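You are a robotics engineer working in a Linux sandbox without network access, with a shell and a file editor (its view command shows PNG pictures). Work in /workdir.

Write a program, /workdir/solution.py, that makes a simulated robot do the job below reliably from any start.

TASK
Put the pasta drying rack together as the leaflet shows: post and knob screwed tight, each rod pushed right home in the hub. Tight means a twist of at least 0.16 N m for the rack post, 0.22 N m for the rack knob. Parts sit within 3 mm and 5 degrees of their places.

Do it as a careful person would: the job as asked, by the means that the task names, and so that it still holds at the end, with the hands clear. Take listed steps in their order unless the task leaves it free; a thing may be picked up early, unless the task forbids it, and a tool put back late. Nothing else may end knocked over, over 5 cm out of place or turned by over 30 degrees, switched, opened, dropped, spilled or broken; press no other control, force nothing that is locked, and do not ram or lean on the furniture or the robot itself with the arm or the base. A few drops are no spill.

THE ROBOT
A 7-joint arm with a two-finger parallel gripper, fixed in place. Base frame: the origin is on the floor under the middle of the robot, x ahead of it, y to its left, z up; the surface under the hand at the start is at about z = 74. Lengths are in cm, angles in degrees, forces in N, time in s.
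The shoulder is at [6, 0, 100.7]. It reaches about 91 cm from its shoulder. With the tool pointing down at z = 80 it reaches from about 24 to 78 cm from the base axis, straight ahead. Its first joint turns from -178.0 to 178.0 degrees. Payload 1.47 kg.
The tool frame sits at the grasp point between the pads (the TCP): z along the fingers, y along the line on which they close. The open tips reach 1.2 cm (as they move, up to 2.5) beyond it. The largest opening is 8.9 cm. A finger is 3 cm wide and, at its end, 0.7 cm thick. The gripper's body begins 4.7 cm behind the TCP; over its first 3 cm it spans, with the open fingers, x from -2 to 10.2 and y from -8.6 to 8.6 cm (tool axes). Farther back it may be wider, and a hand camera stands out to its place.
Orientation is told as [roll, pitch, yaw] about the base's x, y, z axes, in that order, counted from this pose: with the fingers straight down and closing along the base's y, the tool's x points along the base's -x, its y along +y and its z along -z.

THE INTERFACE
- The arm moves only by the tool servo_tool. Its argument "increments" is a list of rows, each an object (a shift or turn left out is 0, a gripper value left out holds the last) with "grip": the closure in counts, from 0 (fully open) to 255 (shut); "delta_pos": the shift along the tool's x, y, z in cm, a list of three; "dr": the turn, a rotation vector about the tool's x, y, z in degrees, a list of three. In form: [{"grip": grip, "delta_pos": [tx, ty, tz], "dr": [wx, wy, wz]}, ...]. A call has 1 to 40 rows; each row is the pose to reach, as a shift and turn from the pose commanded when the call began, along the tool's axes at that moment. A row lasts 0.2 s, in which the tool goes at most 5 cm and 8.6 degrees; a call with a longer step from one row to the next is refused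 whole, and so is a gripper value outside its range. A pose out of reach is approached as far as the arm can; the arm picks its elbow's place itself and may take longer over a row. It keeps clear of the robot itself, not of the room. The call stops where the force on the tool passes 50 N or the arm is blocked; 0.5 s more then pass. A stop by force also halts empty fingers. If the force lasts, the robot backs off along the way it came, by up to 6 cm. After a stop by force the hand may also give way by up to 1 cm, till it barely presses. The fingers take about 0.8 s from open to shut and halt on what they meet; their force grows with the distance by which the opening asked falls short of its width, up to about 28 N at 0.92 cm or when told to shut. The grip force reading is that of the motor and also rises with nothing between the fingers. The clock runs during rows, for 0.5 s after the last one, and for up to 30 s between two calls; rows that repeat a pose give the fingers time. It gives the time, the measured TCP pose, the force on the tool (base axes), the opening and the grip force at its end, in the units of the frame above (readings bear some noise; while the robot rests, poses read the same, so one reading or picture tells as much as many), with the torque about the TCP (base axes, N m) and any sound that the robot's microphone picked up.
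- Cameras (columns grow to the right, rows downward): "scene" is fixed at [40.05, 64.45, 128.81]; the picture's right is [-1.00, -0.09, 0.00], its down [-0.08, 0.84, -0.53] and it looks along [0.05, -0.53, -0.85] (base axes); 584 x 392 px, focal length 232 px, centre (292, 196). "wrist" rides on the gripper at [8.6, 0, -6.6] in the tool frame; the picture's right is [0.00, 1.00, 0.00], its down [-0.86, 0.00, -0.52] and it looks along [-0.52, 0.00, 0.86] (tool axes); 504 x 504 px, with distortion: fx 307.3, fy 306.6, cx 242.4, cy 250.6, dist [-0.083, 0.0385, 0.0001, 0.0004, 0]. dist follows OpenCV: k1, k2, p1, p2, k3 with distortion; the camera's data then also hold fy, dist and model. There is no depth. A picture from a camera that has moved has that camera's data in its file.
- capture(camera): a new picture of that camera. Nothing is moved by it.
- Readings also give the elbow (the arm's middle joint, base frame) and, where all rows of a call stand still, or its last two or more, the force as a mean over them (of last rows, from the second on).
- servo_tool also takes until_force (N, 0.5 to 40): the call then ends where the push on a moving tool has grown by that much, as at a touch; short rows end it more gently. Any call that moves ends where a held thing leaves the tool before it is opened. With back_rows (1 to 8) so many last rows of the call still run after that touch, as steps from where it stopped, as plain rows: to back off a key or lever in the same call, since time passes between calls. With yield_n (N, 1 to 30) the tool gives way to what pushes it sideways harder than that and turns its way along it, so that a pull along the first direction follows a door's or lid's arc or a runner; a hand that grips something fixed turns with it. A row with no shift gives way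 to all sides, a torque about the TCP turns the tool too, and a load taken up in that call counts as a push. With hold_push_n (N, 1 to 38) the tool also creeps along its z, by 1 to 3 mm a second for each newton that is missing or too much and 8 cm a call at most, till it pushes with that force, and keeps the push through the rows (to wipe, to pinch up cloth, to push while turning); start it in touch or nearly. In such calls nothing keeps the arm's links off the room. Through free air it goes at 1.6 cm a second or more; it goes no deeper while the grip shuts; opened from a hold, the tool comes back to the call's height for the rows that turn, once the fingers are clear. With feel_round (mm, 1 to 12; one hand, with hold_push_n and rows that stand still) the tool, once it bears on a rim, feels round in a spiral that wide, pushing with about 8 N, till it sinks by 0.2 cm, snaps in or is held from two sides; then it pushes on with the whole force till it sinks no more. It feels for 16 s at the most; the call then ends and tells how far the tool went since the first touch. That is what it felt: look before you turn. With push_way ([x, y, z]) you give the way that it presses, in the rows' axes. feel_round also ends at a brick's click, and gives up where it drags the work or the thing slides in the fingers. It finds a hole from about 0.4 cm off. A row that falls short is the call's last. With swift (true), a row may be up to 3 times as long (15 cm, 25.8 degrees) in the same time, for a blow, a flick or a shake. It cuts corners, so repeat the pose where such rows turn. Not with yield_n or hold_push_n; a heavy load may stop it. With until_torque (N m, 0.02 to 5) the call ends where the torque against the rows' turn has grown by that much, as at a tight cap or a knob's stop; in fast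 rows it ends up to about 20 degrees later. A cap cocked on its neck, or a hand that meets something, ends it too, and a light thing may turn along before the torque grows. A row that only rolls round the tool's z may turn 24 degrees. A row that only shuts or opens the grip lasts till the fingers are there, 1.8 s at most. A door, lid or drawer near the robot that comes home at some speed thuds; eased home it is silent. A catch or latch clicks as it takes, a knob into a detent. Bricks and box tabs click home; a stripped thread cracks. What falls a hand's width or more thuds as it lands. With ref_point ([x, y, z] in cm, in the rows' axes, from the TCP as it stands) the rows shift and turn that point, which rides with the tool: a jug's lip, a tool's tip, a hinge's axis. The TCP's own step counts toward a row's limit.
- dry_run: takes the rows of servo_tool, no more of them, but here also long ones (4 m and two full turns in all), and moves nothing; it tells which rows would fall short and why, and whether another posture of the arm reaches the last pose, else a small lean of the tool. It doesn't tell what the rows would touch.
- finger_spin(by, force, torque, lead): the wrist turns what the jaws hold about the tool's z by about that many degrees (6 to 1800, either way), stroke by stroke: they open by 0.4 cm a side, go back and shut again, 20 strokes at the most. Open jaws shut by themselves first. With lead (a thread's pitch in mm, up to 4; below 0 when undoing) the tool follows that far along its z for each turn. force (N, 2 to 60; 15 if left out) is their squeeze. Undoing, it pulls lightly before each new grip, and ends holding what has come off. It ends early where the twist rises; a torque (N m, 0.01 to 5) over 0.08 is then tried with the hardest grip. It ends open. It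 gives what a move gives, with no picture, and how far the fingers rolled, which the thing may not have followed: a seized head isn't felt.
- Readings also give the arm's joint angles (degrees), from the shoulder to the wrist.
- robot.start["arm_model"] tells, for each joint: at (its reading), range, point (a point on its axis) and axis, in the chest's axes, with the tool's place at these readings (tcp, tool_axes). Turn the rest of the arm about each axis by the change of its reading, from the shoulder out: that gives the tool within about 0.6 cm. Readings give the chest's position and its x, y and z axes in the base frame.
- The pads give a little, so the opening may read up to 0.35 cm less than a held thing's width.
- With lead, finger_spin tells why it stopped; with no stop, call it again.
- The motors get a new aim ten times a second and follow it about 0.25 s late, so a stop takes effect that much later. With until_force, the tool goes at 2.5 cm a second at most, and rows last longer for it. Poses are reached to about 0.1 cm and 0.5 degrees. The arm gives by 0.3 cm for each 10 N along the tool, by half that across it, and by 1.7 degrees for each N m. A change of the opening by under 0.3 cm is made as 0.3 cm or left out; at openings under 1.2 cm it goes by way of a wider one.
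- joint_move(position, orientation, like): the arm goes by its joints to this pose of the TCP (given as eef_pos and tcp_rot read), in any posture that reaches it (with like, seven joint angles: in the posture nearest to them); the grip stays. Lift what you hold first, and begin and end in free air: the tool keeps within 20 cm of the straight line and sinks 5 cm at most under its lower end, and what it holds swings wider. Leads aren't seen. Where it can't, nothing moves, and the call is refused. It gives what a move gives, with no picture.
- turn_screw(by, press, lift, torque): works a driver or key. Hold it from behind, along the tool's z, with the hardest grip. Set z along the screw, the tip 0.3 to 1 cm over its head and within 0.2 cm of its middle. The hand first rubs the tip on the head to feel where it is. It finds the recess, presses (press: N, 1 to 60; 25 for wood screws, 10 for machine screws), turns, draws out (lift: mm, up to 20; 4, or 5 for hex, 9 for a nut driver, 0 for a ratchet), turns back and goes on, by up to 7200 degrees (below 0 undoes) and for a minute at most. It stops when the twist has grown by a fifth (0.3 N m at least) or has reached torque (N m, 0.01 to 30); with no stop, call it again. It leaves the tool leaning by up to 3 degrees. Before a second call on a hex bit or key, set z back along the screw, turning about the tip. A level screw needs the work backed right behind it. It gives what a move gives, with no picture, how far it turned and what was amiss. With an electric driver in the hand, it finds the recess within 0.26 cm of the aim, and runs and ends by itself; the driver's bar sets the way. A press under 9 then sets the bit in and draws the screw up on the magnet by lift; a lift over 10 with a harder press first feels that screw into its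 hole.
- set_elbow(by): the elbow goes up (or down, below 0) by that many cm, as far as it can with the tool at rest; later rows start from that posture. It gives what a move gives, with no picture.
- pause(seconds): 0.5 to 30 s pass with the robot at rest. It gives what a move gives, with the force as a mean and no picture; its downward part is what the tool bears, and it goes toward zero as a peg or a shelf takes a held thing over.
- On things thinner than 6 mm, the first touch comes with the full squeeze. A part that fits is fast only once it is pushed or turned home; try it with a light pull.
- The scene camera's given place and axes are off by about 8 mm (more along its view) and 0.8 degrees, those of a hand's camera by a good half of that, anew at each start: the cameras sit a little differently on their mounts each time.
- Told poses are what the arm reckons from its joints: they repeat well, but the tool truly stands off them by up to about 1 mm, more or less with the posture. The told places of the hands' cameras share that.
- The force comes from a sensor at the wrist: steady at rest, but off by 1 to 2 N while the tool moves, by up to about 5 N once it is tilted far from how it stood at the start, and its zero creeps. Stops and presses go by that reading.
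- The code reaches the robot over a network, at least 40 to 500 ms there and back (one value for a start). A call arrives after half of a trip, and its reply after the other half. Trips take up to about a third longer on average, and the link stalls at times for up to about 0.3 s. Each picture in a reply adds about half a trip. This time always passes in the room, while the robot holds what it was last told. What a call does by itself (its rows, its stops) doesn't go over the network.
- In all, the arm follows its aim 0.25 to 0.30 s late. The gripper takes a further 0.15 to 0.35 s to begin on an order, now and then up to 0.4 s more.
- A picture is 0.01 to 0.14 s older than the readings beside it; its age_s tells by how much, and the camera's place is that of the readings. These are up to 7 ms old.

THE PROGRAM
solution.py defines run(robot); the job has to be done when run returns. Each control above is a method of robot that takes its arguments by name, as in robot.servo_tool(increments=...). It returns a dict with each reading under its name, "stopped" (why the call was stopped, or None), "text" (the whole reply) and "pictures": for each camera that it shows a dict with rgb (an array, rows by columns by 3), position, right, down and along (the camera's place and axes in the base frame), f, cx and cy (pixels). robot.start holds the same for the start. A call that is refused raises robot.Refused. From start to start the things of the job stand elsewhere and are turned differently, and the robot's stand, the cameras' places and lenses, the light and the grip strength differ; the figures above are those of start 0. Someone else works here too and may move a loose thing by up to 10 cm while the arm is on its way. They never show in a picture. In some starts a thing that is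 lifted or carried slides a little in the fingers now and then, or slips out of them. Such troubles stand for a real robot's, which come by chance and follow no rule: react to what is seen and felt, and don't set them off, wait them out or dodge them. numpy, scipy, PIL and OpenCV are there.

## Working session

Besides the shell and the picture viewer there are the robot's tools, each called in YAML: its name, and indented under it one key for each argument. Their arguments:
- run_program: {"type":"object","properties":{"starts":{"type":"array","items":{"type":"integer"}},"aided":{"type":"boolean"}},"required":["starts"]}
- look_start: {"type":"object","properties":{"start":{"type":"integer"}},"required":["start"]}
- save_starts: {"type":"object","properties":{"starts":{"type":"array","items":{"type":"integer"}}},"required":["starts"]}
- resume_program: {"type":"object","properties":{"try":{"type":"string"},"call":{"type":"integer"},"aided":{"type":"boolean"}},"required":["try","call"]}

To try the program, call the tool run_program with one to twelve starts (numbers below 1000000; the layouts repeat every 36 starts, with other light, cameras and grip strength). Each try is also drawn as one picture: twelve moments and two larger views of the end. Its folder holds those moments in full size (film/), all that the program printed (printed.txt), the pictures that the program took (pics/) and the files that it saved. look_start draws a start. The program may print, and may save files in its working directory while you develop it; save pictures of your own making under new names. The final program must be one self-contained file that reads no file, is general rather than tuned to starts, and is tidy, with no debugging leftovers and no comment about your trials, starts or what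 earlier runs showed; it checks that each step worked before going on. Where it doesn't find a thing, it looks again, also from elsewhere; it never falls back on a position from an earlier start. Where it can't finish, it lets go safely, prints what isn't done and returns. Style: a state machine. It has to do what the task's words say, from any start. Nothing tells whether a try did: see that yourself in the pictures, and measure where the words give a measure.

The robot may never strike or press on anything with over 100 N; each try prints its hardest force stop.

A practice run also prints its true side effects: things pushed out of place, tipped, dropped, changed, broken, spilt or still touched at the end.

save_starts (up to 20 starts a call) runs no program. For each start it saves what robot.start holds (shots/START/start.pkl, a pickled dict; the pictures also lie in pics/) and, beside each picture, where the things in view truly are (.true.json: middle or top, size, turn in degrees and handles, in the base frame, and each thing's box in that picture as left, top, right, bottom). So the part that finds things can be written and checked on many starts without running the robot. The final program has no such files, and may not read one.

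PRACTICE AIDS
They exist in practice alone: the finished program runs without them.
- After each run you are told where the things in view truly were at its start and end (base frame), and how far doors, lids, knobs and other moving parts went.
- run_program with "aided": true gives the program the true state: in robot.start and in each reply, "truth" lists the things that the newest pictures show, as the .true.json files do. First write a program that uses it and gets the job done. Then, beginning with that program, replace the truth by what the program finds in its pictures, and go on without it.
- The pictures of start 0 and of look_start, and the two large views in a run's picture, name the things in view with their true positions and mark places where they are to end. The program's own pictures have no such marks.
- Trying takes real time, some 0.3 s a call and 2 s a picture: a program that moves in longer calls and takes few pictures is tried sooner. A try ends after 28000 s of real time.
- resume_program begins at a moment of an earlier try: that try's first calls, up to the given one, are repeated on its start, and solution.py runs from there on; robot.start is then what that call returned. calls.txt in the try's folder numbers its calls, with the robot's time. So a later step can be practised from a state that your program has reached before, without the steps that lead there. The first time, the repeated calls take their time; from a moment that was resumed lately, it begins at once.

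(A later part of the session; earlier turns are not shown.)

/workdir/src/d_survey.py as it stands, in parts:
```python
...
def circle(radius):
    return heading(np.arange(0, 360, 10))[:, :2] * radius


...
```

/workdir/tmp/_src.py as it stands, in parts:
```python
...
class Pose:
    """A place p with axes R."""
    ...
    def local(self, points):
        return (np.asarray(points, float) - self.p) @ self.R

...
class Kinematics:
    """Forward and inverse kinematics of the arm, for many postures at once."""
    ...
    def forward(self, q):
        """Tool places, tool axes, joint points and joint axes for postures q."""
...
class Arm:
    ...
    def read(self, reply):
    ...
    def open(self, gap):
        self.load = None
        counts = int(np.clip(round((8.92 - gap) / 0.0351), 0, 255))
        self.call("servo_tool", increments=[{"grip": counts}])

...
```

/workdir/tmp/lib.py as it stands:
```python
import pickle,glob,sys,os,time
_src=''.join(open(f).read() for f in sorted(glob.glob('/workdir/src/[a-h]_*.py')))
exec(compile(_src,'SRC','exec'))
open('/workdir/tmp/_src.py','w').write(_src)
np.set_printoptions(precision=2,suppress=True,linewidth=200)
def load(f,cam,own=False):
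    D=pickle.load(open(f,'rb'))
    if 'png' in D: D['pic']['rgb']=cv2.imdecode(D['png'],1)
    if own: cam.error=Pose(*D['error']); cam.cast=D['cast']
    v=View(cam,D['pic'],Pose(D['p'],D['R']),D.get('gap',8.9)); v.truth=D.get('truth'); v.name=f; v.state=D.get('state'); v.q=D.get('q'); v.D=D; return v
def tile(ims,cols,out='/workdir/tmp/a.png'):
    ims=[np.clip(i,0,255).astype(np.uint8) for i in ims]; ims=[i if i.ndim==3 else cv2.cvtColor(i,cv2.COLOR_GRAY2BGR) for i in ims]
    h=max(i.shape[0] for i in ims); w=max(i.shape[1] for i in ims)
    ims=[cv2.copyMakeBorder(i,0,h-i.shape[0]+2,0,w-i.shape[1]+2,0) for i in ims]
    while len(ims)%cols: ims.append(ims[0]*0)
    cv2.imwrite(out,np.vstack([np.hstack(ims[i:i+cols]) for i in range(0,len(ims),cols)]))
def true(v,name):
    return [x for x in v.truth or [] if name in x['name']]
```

```bash
cd /workdir && cat > tmp/t1.py <<'E'
exec(open('/workdir/tmp/lib.py').read())
for s in range(36):
    D=pickle.load(open(f'shots/{s}/start.pkl','rb'))
    sc=D['pictures']['scene']
    print(s,np.round(sc['position']),'al',np.round(sc['along'],2),'tcp',np.round(D['eef_pos']),'q',np.round(D['joint angles']),'elb',np.round(D['elbow']),'chest',np.round(D['chest position'],1), np.round(D['arm_model']['point'][1],1))
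print(D.keys()); print(D['text']); print(D['arm_model'])
E
python3 tmp/t1.py
```

```text
0 [ 40.  64. 129.] al [ 0.05 -0.53 -0.85] tcp [ 31.  35. 105.] q [  54.   -9.    0.  113.    0.   76. -126.] elb [  6.   0. 130.] chest [  0.   -0.  100.7] [6. 0. 0.]
1 [  6. -50. 129.] al [ 0.69  0.44 -0.58] tcp [46. -7. 99.] q [-97. -50.  65. 123.  44.  86. 132.] elb [ 13.  20. 121.] chest [ -0.    0.  100.7] [6. 0. 0.]
2 [  5. -49. 129.] al [ 0.06  0.8  -0.6 ] tcp [ 41.  23. 103.] q [  44.  -11.  -10.  118.   -2.   72. -145.] elb [  6.  -1. 131.] chest [ -0.    0.  100.7] [6. 0. 0.]
3 [ 40. -49. 145.] al [ 0.27  0.66 -0.7 ] tcp [ 41.  22. 106.] q [  54.  -14.  -20.  116.   -5.   78. -144.] elb [  6.  -3. 130.] chest [ -0.    0.  100.7] [6. 0. 0.]
4 [  5. -64. 129.] al [ 0.3   0.73 -0.61] tcp [ 46. -14. 103.] q [-52. -12.  30. 116.   6.  74. 156.] elb [  7.   3. 130.] chest [  0.    0.  100.7] [6. 0. 0.]
5 [ 40. -49. 129.] al [ 0.37  0.72 -0.59] tcp [ 39.  -5. 108.] q [-82. -51.  45. 122.  34.  98. 136.] elb [  7.  21. 122.] chest [  0.    0.  100.7] [6. 0. 0.]
6 [ 40. -64. 129.] al [-0.24  0.76 -0.61] tcp [ 15.  34. 103.] q [  76.  -26.   -1.  131.   -0.   75. -104.] elb [  4.  -8. 129.] chest [  0.   -0.  100.7] [6. 0. 0.]
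7 [ 22. -64. 145.] al [ 0.38  0.82 -0.42] tcp [ 39.  35. 102.] q [  44.    2.    3.  106.    0.   72. -133.] elb [ 10.   4. 130.] chest [ -0.    0.  100.7] [6. 0. 0.]
8 [ 40.  50. 145.] al [ 0.2  -0.37 -0.91] tcp [ 36.  14. 110.] q [  65.  -34.  -28.  121.  -15.   89. -138.] elb [  3. -12. 128.] chest [  0.   -0.  100.7] [6. 0. 0.]
9 [  6. -49. 129.] al [ 0.63  0.73 -0.27] tcp [ 39.  37. 106.] q [  48.    2.    0.   99.    0.   79. -132.] elb [ 10.   5. 130.] chest [ -0.    0.  100.7] [6. 0. 0.]
10 [ 23.  65. 145.] al [ 0.65 -0.32 -0.69] tcp [ 46.  -5. 104.] q [-94. -48.  61. 117.  40.  91. 138.] elb [ 12.  20. 122.] chest [  0.    0.  100.7] [6. 0. 0.]
11 [  5. -49. 129.] al [ 0.35  0.74 -0.58] tcp [ 44.  14. 102.] q [  88.  -29.  -57.  122.  -24.   76. -139.] elb [ 10. -12. 128.] chest [  0.   -0.  100.7] [6. 0. 0.]
12 [ 23. -50. 129.] al [ 0.73  0.37 -0.58] tcp [ 38.  11. 107.] q [  70.  -37.  -36.  126.  -21.   86. -139.] elb [  4. -14. 127.] chest [ -0.   -0.  100.7] [6. 0. 0.]
13 [  5. -49. 129.] al [ 0.34  0.75 -0.57] tcp [ 45.  28. 103.] q [  33.    1.    3.  105.    0.   74. -144.] elb [ 11.   3. 130.] chest [ -0.    0.  100.7] [6. 0. 0.]
14 [ 22. -49. 129.] al [ 0.47  0.69 -0.55] tcp [ 38.  26. 109.] q [  42.  -12.   -3.  110.   -1.   82. -140.] elb [  5.  -1. 130.] chest [  0.    0.  100.7] [6. 0. 0.]
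15 [ 40.  50. 145.] al [-0.07 -0.09 -0.99] tcp [ 26.  41. 109.] q [  63.   -3.    1.  100.    0.   84. -116.] elb [  8.   3. 130.] chest [  0.    0.  100.7] [6. 0. 0.]
16 [ 22. -49. 129.] al [ 0.2   0.72 -0.67] tcp [ 37.  13. 106.] q [  62.  -33.  -29.  128.  -16.   82. -141.] elb [  2. -12. 128.] chest [  0.    0.  100.7] [6. 0. 0.]
17 [  5. -64. 145.] al [ 0.12  0.72 -0.68] tcp [ 28.  28. 105.] q [  51.  -25.    0.  128.    0.   77. -128.] elb [  1.  -6. 129.] chest [ -0.   -0.  100.7] [6. 0. 0.]
18 [  6.  50. 145.] al [ 0.64 -0.13 -0.76] tcp [ 41.  -2. 109.] q [  74.  -49.  -48.  118.  -34.   98. -147.] elb [  4. -20. 123.] chest [ -0.    0.  100.7] [6. 0. 0.]
19 [ 23. -65. 129.] al [ 0.78  0.29 -0.56] tcp [ 47.  24. 101.] q [  28.   -0.    2.  110.    0.   70. -150.] elb [ 10.   3. 130.] chest [  0.   -0.  100.7] [6. 0. 0.]
20 [ 40. -64. 145.] al [ 0.28  0.74 -0.61] tcp [ 27.  35. 100.] q [  57.  -14.    2.  126.    0.   68. -122.] elb [  5.  -1. 130.] chest [  0.   -0.  100.7] [6. 0. 0.]
21 [ 23. -49. 129.] al [ 0.49  0.59 -0.64] tcp [ 20.  49. 100.] q [  74.    7.    1.  104.   -0.   70. -105.] elb [  8.   8. 129.] chest [  0.   -0.  100.7] [6. 0. 0.]
22 [ 22. -64. 145.] al [ 0.27  0.75 -0.61] tcp [36. 15. 99.] q [  58.  -32.  -26.  139.  -14.   70. -140.] elb [  2. -11. 128.] chest [  0.   -0.  100.7] [6. 0. 0.]
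23 [ 23.  64. 129.] al [ 0.66 -0.48 -0.58] tcp [ 45. -11. 104.] q [-100.  -44.   61.  118.   37.   88.  131.] elb [ 14.  17. 124.] chest [ -0.    0.  100.7] [6. 0. 0.]
24 [ 40.  65. 145.] al [-0.28 -0.4  -0.87] tcp [ 14.  44. 103.] q [  77.   -6.    2.  113.    0.   73. -101.] elb [  6.   2. 130.] chest [  0.   -0.  100.7] [6. 0. 0.]
25 [  5. -49. 129.] al [ 0.45  0.79 -0.42] tcp [ 44.  24. 107.] q [  33.   -6.   -1.  106.   -0.   80. -148.] elb [  8.   1. 130.] chest [ -0.   -0.  100.7] [6. 0. 0.]
26 [ 40.  50. 145.] al [-0.17 -0.39 -0.9 ] tcp [ 15.  38. 104.] q [  77.  -17.   -1.  122.   -0.   75. -103.] elb [  5.  -4. 130.] chest [ -0.    0.  100.7] [6. 0. 0.]
27 [ 23. -64. 129.] al [ 0.63  0.52 -0.57] tcp [ 43. -17. 106.] q [-39. -16.  13. 117.   4.  78. 152.] elb [  5.   3. 130.] chest [ -0.   -0.  100.7] [6. 0. 0.]
28 [ 23. -49. 145.] al [ 0.56  0.49 -0.66] tcp [ 22.  42. 103.] q [  67.   -6.    2.  114.    0.   73. -111.] elb [  7.   2. 130.] chest [  0.    0.  100.7] [6. 0. 0.]
29 [ 22. -64. 145.] al [-0.14  0.69 -0.71] tcp [ 46.  -7. 101.] q [-98. -50.  64. 121.  43.  88. 132.] elb [ 13.  20. 121.] chest [ -0.    0.  100.7] [6. 0. 0.]
30 [ 40.  64. 129.] al [ 0.26 -0.59 -0.76] tcp [ 45.  -9. 100.] q [-99. -48.  64. 122.  42.  85. 131.] elb [ 14.  19. 122.] chest [ -0.   -0.  100.7] [6. 0. 0.]
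31 [  6. -49. 129.] al [ 0.48  0.64 -0.6 ] tcp [ 46.  26. 100.] q [  24.    2.    9.  110.   -0.   68. -147.] elb [ 11.   3. 130.] chest [ -0.    0.  100.7] [6. 0. 0.]
32 [ 41. -64. 129.] al [ 0.53  0.66 -0.53] tcp [ 38.  -8. 109.] q [-89. -52.  46. 121.  34.  99. 129.] elb [ 10.  21. 122.] chest [  0.   -0.  100.7] [6. 0. 0.]
33 [  5.  50. 145.] al [ 0.37 -0.32 -0.87] tcp [ 40.  28. 108.] q [  40.   -7.   -0.  107.    0.   80. -140.] elb [  7.   1. 130.] chest [ -0.    0.  100.7] [6. 0. 0.]
34 [ 22. -64. 129.] al [ 0.47  0.71 -0.52] tcp [ 44.  30. 105.] q [  36.    1.    2.  102.   -0.   77. -142.] elb [ 11.   4. 130.] chest [ -0.    0.  100.7] [6. 0. 0.]
35 [ 40. -49. 129.] al [-0.18  0.74 -0.65] tcp [ 23.  38. 107.] q [  65.  -12.    1.  113.    0.   78. -114.] elb [  5.  -1. 131.] chest [  0.   -0.  100.7] [6. 0. 0.]
dict_keys(['stopped', 'text', 'time_s', 'eef_pos', 'tcp_rot', 'contact_force', 'wrist_torque', 'finger_gap', 'finger_force', 'joint angles', 'elbow', 'chest position', 'chest axes', 'pictures', 'arm_model'])
time_s: 0.0
eef_pos: [22.76, 38.28, 106.55]
tcp_rot: [0.0, 0.0, 0.0]
contact_force: [0.0, 0.0, 0.0]
wrist_torque: [0.0, 0.0, 0.0]
finger_gap: 8.89
finger_force: 0.0
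joint angles: [64.9, -11.9, 1.2, 113.4, 0.3, 78.5, -113.9]
elbow: [5.49, -0.81, 130.51]
chest position: [0.0, -0.02, 100.71]
chest axes: [[1.0, 0.0004, 0.0], [-0.0004, 1.0, 0.0], [0.0, 0.0, 1.0]]
{'at': [64.92, -11.93, 1.25, 113.39, 0.27, 78.52, -113.94], 'range': [[-175.0, 175.0], [-116.0, 118.0], [-175.0, 175.0], [-3.0, 181.0], [-175.0, 175.0], [-95.0, 178.0], [-175.0, 175.0]], 'point': [[6.0, 0.0, 0.0], [6.0, 0.0, 0.0], [3.43, -5.49, 28.67], [5.5, -0.79, 29.75], [19.7, 31.32, 30.54], [19.7, 31.32, 30.54], [22.78, 38.27, 20.84]], 'axis': [[0.0, 0.0, 1.0], [-0.9057, 0.4239, 0.0], [-0.0877, -0.1873, 0.9784], [-0.9145, 0.4045, -0.0045], [0.3973, 0.8959, -0.1987], [-0.9142, 0.4054, 0.0001], [0.0001, 0.0004, -1.0]], 'slides': [False, False, False, False, False, False, False], 'tcp': [22.79, 38.28, 5.86], 'tool_axes': [[-1.0, -0.0005, -0.0001], [-0.0005, 1.0, 0.0004], [0.0001, 0.0004, -1.0]]}
```

View /workdir/runs/020_start2/film.png

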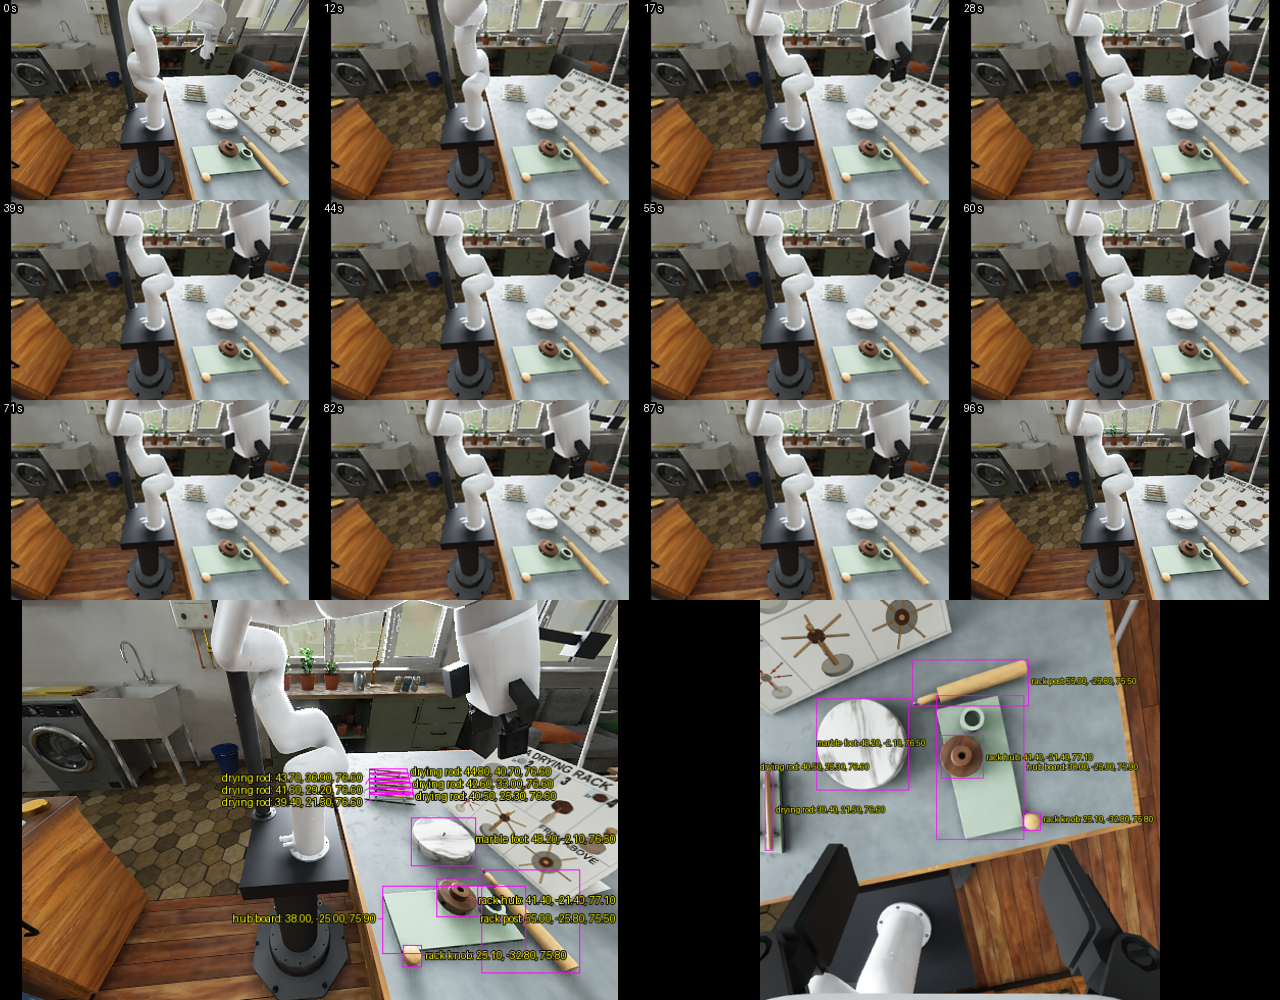

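```bash
cd /workdir && cat > tmp/t1.py <<'E'
exec(open('/workdir/tmp/lib.py').read())
ims=[]
for s in range(36):
    D=pickle.load(open(f'shots/{s}/start.pkl','rb'))
    sc=D['pictures']['scene']
    P=Pose(sc['position'],np.column_stack([sc['right'],sc['down'],sc['along']]))
    def pr(p):
        l=P.local(p); return np.stack([sc['f']*l[...,0]/l[...,2]+sc['cx'],sc['f']*l[...,1]/l[...,2]+sc['cy']],-1), l[...,2]
    px,d=pr(np.array([-8,0,74.]))
    if 0<px[0]<sc['rgb'].shape[1] and 0<px[1]<sc['rgb'].shape[0] and d>0:
        im=cv2.cvtColor(sc['rgb'],cv2.COLOR_RGB2BGR)
        im=cv2.resize(im,None,fx=2,fy=2,interpolation=cv2.INTER_CUBIC)
        for x in (-20,-10,0):
            for y in (-20,-10,0,10,20):
                q,_=pr(np.array([x,y,74.])); cv2.circle(im,tuple((q*2).astype(int)),2,(0,0,255) if y<0 else (0,255,0) if y>0 else (255,255,0),-1)
        c=(px*2).astype(int); im=cv2.copyMakeBorder(im,400,400,400,400,0)[c[1]+400-260:c[1]+400+80,c[0]+400-130:c[0]+400+130].copy()
        cv2.putText(im,f"{s} {np.round(sc['position']).astype(int)}",(3,12),0,0.45,(0,255,255),1)
        ims.append(im); print(s,end=' ')
tile(ims,6)
E
python3 tmp/t1.py
```

```text
0 1 2 3 4 5 6 7 8 11 13 16 17 20 21 22 24 25 26 29 30 31 33 34 35 
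```

View /workdir/tmp/a.png

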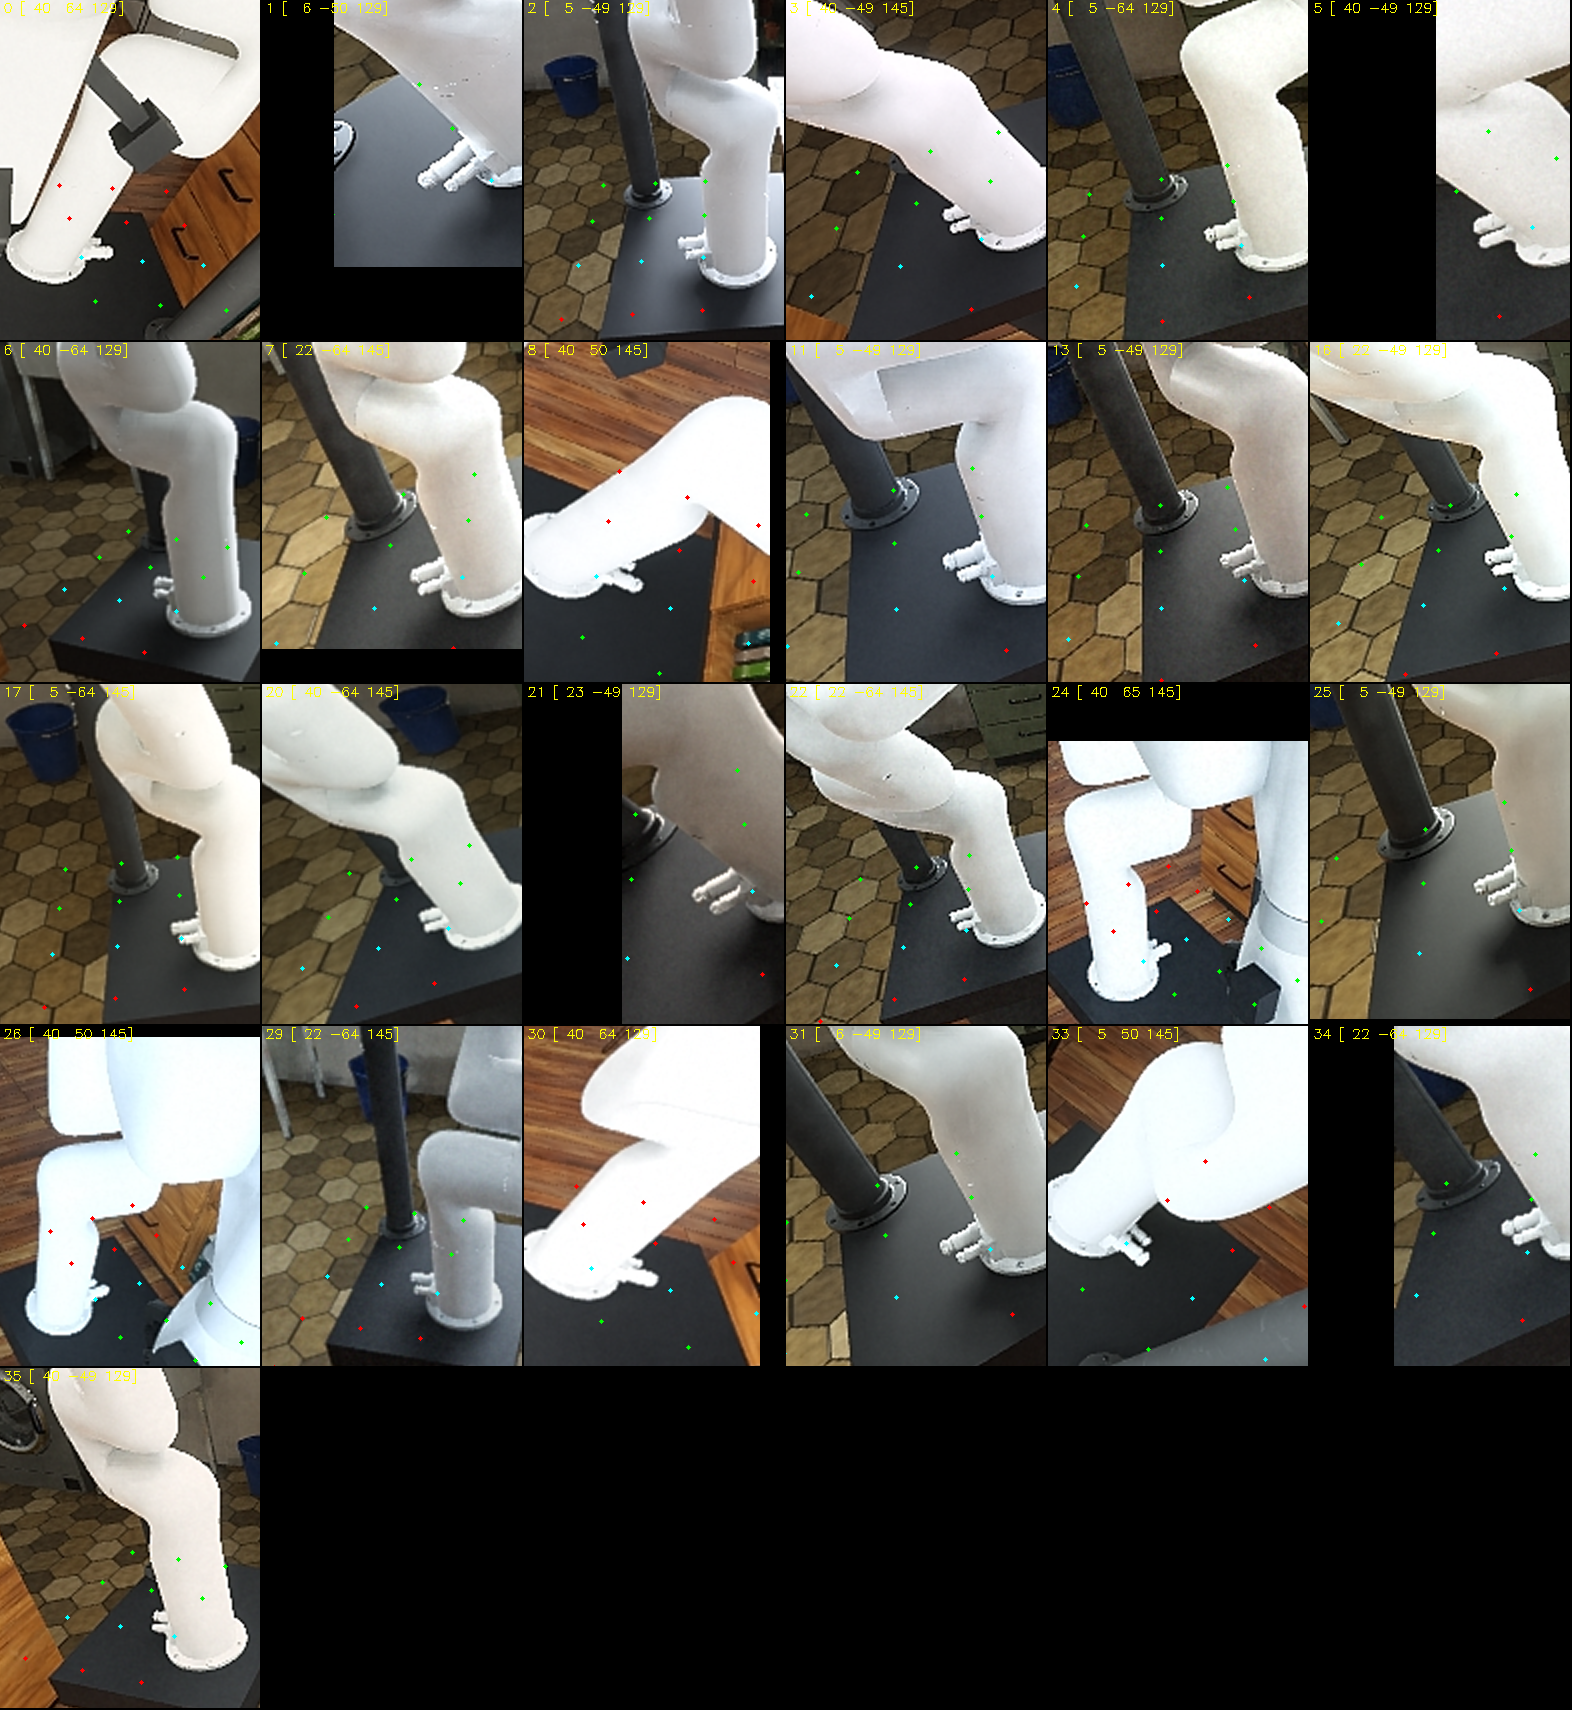

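```bash
cd /workdir && grep -n "TIGHTEN" runs/020_start18/printed.txt | head; awk '/^TIGHTEN/{c++} c>=1' runs/020_start18/printed.txt | cut -c1-260 | head -120; tail -40 runs/020_start18/calls.txt | cut -c1-200 | head -10
```

```text
54:TIGHTEN call 49 t=88 cpu=16
64:TIGHTEN: the post isn't screwed tight
TIGHTEN call 49 t=88 cpu=16
      jm [ 12 -10   0 107   0  83  -3] [ 48.   9. 109.]
      jm [ 12 -26   0 129   0  77  -3] [ 40.   7. 104.]
    fit foot v19 s1.00 [39.74  7.29 76.5 ] tilt 0.0 az 136.8 err [ 0.04 -0.01 -0.  ] tilt 0
    fit post v19 s0.52 [39.41  7.19 89.37] tilt 0.0 az -139.1 err [-0.29 -0.11 -0.53] tilt 0
    track post v19 s0.91 [39.75  7.28 89.86] tilt 0.0 az -83.3 err [ 0.05 -0.02 -0.04] tilt 0
    spin 0.28 {'stopped': None, 'wrist_torque': [0.03, -0.03, -0.01], 'finger_gap': 4.48, 'fingers rolled': 1080.0, 'strokes': 7} z 96.98 []
    spin 0.28 {'stopped': 'the arm has no room for the strokes', 'wrist_torque': [0.02, -0.04, 0.0], 'finger_gap': 3.01, 'fingers rolled': 22.0, 'strokes': 4} z 97.0 []
    #57 [39.8, 7.25, 97.0] F [0.3, 0.0, -3.1] gap 3.01 ["out of reach, approached as far as the arm can: row 1 (row 1: the arm would meet the robot's body; short by 1.6 cm and 0.0 degrees)"] 
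    track post v20 s0.88 [39.76  7.3  89.47] tilt 0.0 az 43.8 err [ 0.06  0.   -0.13] tilt 0
TIGHTEN: the post isn't screwed tight
RECOVER call 58 t=190 cpu=17
    #60 [39.78, 7.25, 97.11] F [-0.2, 0.0, -0.4] gap 4.4 ["out of reach, approached as far as the arm can: row 1 (row 1: the arm would meet the robot's body; short by 1.8 cm and 0.0 degrees)"] 
SURVEY call 60 t=193 cpu=17
SURVEY: no clear way is found for the arm
RECOVER call 61 t=194 cpu=17
    #63 [39.78, 7.25, 97.11] F [-0.2, -0.1, -0.2] gap 8.83 ["out of reach, approached as far as the arm can: row 1 (row 1: the arm would meet the robot's body; short by 1.8 cm and 0.0 degrees)"] 
SURVEY call 63 t=196 cpu=17
SURVEY: no clear way is found for the arm
RECOVER call 64 t=196 cpu=17
    #66 [39.78, 7.25, 97.11] F [-0.3, -0.1, -0.5] gap 8.83 ["out of reach, approached as far as the arm can: row 1 (row 1: the arm would meet the robot's body; short by 1.8 cm and 0.0 degrees)"] 
SURVEY call 66 t=198 cpu=17
SURVEY: no clear way is found for the arm
RECOVER call 67 t=199 cpu=17
    #69 [39.78, 7.25, 97.11] F [-0.5, 0.2, -0.2] gap 8.83 ["out of reach, approached as far as the arm can: row 1 (row 1: the arm would meet the robot's body; short by 1.8 cm and 0.0 degrees)"] 
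SURVEY call 69 t=201 cpu=17
SURVEY: no clear way is found for the arm
RECOVER call 70 t=202 cpu=17
    #72 [39.78, 7.25, 97.11] F [-0.1, 0.1, -0.2] gap 8.83 ["out of reach, approached as far as the arm can: row 1 (row 1: the arm would meet the robot's body; short by 1.8 cm and 0.0 degrees)"] 
SURVEY call 72 t=203 cpu=17
SURVEY: no clear way is found for the arm
GIVE_UP call 73 t=204 cpu=17
Not done: the hub isn't on the rack, the knob isn't on the rack, the post isn't tight, the knob isn't tight, 6 rods aren't in the hub
    #75 [39.78, 7.25, 97.11] F [-0.3, -0.1, -0.2] gap 8.83 ["out of reach, approached as far as the arm can: row 1 (row 1: the arm would meet the robot's body; short by 1.8 cm and 0.0 degrees)"] 
                                                                                                                                                                                                                                                                    
END setbacks 6 stack 1 rods 0 t=206 cpu=17
36 69.9 s servo_tool
37 72.1 s servo_tool
38 72.2 s capture
39 73.3 s joint_move
40 77.9 s joint_move
41 78.8 s joint_move
42 78.9 s capture
43 80.2 s servo_tool
44 80.3 s capture
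45 81.2 s servo_tool
```

View /workdir/runs/020_start18/film.png

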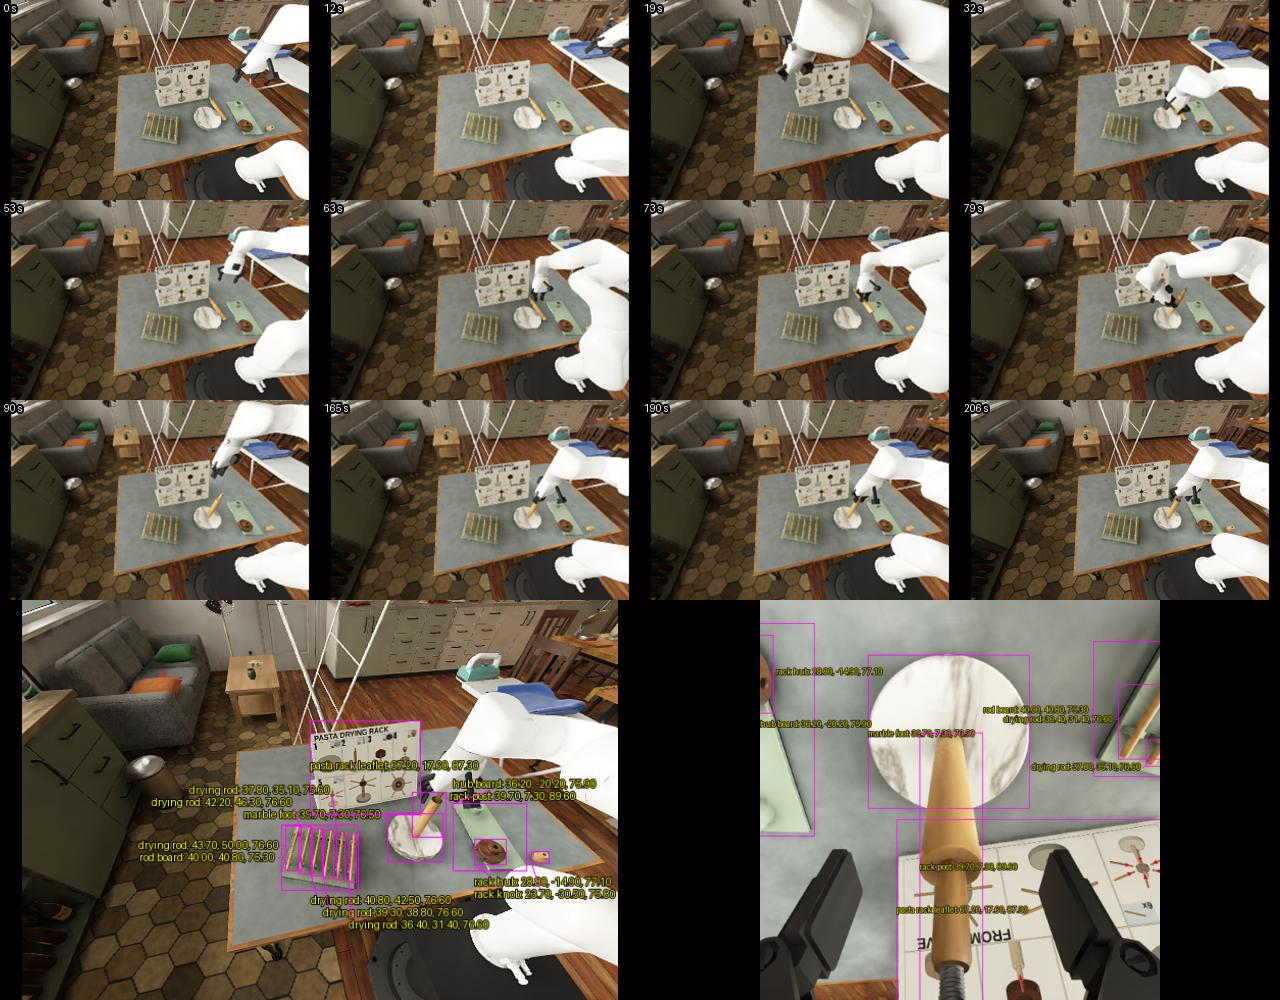

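```bash
cd /workdir && cat > tmp/t1.py <<'E'
exec(open('/workdir/tmp/lib.py').read())
K=Kinematics(pickle.load(open('shots/18/start.pkl','rb')))
for f in ['runs/020_start18/v019.pkl','runs/020_start18/v020.pkl','runs/020_start2/v005.pkl']:
    D=pickle.load(open(f,'rb')); P=K.forward(D['q'])[2][0]
    print(f,D['q'],D['p'],'j3pt',P[2],'elbow',P[3])
# tighten views in all runs
for d in sorted(glob.glob('runs/019*')+glob.glob('runs/020*')):
    qs=[]
    for f in sorted(glob.glob(d+'/v*.pkl')):
        D=pickle.load(open(f,'rb'))
        if D['state']=='TIGHTEN': qs.append(np.round(D['q']).astype(int))
    print(d,*qs)
E
python3 tmp/t1.py; grep -n "spin" runs/020_start{5,14,16}/printed.txt | cut -c1-230
```

```text
runs/020_start18/v019.pkl [ 12.4 -26.3  -0.3 129.4   0.   76.8  -2.8] [ 39.71   7.25 104.4 ] j3pt [ -6.72  -2.78 126.97] elbow [ -2.11  -1.79 129.29]
runs/020_start18/v020.pkl [-42.  -36.2  45.3 138.6  27.5  71.  175.2] [39.8   7.25 97.  ] j3pt [ -6.9   11.59 124.34] elbow [ -2.19  12.37 126.52]
runs/020_start2/v005.pkl [-40.5 -42.3  -6.1 128.9   8.8  70.3 -30.8] [ 31.92 -22.98 116.33] j3pt [ -9.03  12.82 122.37] elbow [ -6.46   9.89 125.88]
runs/019_start1 [  4 -18   1 122   1  75   5] [-43 -23  41 121  15  78 113] [  5 -16   1 110   0  87   6] [  8 -16  -2 110   0  87 -29]
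runs/019_start20 [ 17 -12   0 117   0  75   1] [  9 -12   6 118   2  75   5] [ 16 -11   1 105   0  87   2] [ 11 -11   4 106   1  86 -33]
runs/019_start7 [16 16  0 84  0 80  2] [11 16  7 86 -2 78  4] [16 19  1 68  0 93  2] [  9  18  10  70  -2  92 -26]
runs/019_start8 [16 15  0 85  0 80  1] [11 15  6 86  0 78 10] [15 18  1 70  0 92  1] [  8  17  10  72  -3  91 -27]
runs/020_start0 [19  7  5 96  0 77 -5] [13  7 11 97  0 76 -1] [21  8  3 83  0 89 -6] [ 12   8  14  84  -2  88 -41]
runs/020_start14 [ 6 10  4 93 -1 78 -5] [ 4  8  5 95  0 76 -3] [ 7 11  2 79  0 90 -5] [  3  11   7  79   0  90 -36]
runs/020_start16 [ 4  8  1 94  0 77  4] [ -1   8   6  96  -1  76 -52] [ 1 10  4 80 -1 90  4] [  1  10   4  81   0  89 -33]
runs/020_start18 [ 12 -26   0 129   0  77  -3] [-42 -36  45 139  28  71 175]
runs/020_start2
runs/020_start21 [ 14 -16   0 120   0  75  -1] [  9 -16   4 122   2  74  -3] [ 13 -14   1 108   0  87  -2] [ 12 -15   2 109   0  86 -34]
runs/020_start23 [ -4  -2   1 107   0  75  -3] [ -2  -2  -2 108   1  75   2] [-14  -1  11  94   0  87  -3] [-2  0  0 94  0 88 22]
runs/020_start3 [ 8 38 -2 51  1 91  7] [ 6 39  2 50 -1 92 10]
runs/020_start30 [13  7  0 96  0 77 -2] [ 8  6  4 98  0 76 13] [11  8  2 82  0 89 -2] [  5   8   8  84  -1  88 -44]
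runs/020_start31
runs/020_start5 [ 1 20  1 78  0 81  2] [ 3 20 -1 80 -1 80 14] [ 1 24  1 61  0 95  2] [ -3  24   6  62  -2  95 -41]
runs/020_start9
runs/020_start5/printed.txt:58:    spin 0.28 {'stopped': None, 'wrist_torque': [0.05, -0.03, 0.01], 'finger_gap': 4.48, 'fingers rolled': 1060.0, 'strokes': 7} z 97.11 []
runs/020_start5/printed.txt:59:    spin 0.28 {'stopped': 'the twist at the wrist rose to the torque asked for', 'wrist_torque': [0.03, 0.01, 0.01], 'finger_gap': 4.48, 'fingers rolled': 369.0, 'strokes': 5} z 97.06 []
runs/020_start5/printed.txt:126:    spin 0.3 {'stopped': None, 'wrist_torque': [0.03, 0.04, 0.01], 'finger_gap': 4.88, 'fingers rolled': 1060.0, 'strokes': 7} z 104.23 []
runs/020_start5/printed.txt:127:    spin 0.3 {'stopped': None, 'wrist_torque': [-0.01, 0.04, 0.02], 'finger_gap': 4.88, 'fingers rolled': 900.0, 'strokes': 6} z 104.07 []
runs/020_start5/printed.txt:128:    spin 0.3 {'stopped': 'the twist at the wrist rose to the torque asked for', 'wrist_torque': [0.06, 0.05, 0.01], 'finger_gap': 4.88, 'fingers rolled': 207.0, 'strokes': 4} z 103.98 []
runs/020_start14/printed.txt:65:    spin 0.28 {'stopped': None, 'wrist_torque': [-0.01, 0.01, 0.0], 'finger_gap': 4.48, 'fingers rolled': 1060.0, 'strokes': 7} z 96.84 []
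runs/020_start14/printed.txt:66:    spin 0.28 {'stopped': 'the twist at the wrist rose to the torque asked for', 'wrist_torque': [0.0, 0.02, -0.01], 'finger_gap': 4.48, 'fingers rolled': 363.0, 'strokes': 5} z 96.7 []
runs/020_start14/printed.txt:176:    spin 0.3 {'stopped': None, 'wrist_torque': [0.04, -0.01, -0.01], 'finger_gap': 4.89, 'fingers rolled': 1060.0, 'strokes': 7} z 104.18 []
runs/020_start14/printed.txt:177:    spin 0.3 {'stopped': None, 'wrist_torque': [0.02, 0.0, -0.02], 'finger_gap': 4.89, 'fingers rolled': 900.0, 'strokes': 6} z 103.99 []
runs/020_start14/printed.txt:178:    spin 0.3 {'stopped': 'the twist at the wrist rose to the torque asked for', 'wrist_torque': [0.03, -0.01, -0.02], 'finger_gap': 4.91, 'fingers rolled': 206.0, 'strokes': 4} z 103.98 []
runs/020_start16/printed.txt:59:    spin 0.28 {'stopped': None, 'wrist_torque': [0.02, 0.04, 0.0], 'finger_gap': 4.47, 'fingers rolled': 1050.0, 'strokes': 7} z 96.93 []
runs/020_start16/printed.txt:60:    spin 0.28 {'stopped': 'the twist at the wrist rose to the torque asked for', 'wrist_torque': [0.08, 0.01, 0.01], 'finger_gap': 4.47, 'fingers rolled': 387.0, 'strokes': 5} z 96.79 []
runs/020_start16/printed.txt:126:    spin 0.3 {'stopped': None, 'wrist_torque': [0.09, 0.01, 0.01], 'finger_gap': 4.87, 'fingers rolled': 1050.0, 'strokes': 7} z 104.27 []
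runs/020_start16/printed.txt:127:    spin 0.3 {'stopped': None, 'wrist_torque': [0.07, 0.03, 0.0], 'finger_gap': 4.87, 'fingers rolled': 900.0, 'strokes': 6} z 104.01 []
runs/020_start16/printed.txt:128:    spin 0.3 {'stopped': 'the twist at the wrist rose to the torque asked for', 'wrist_torque': [0.08, -0.03, 0.0], 'finger_gap': 4.87, 'fingers rolled': 207.0, 'strokes': 4} z 103.96 []
```

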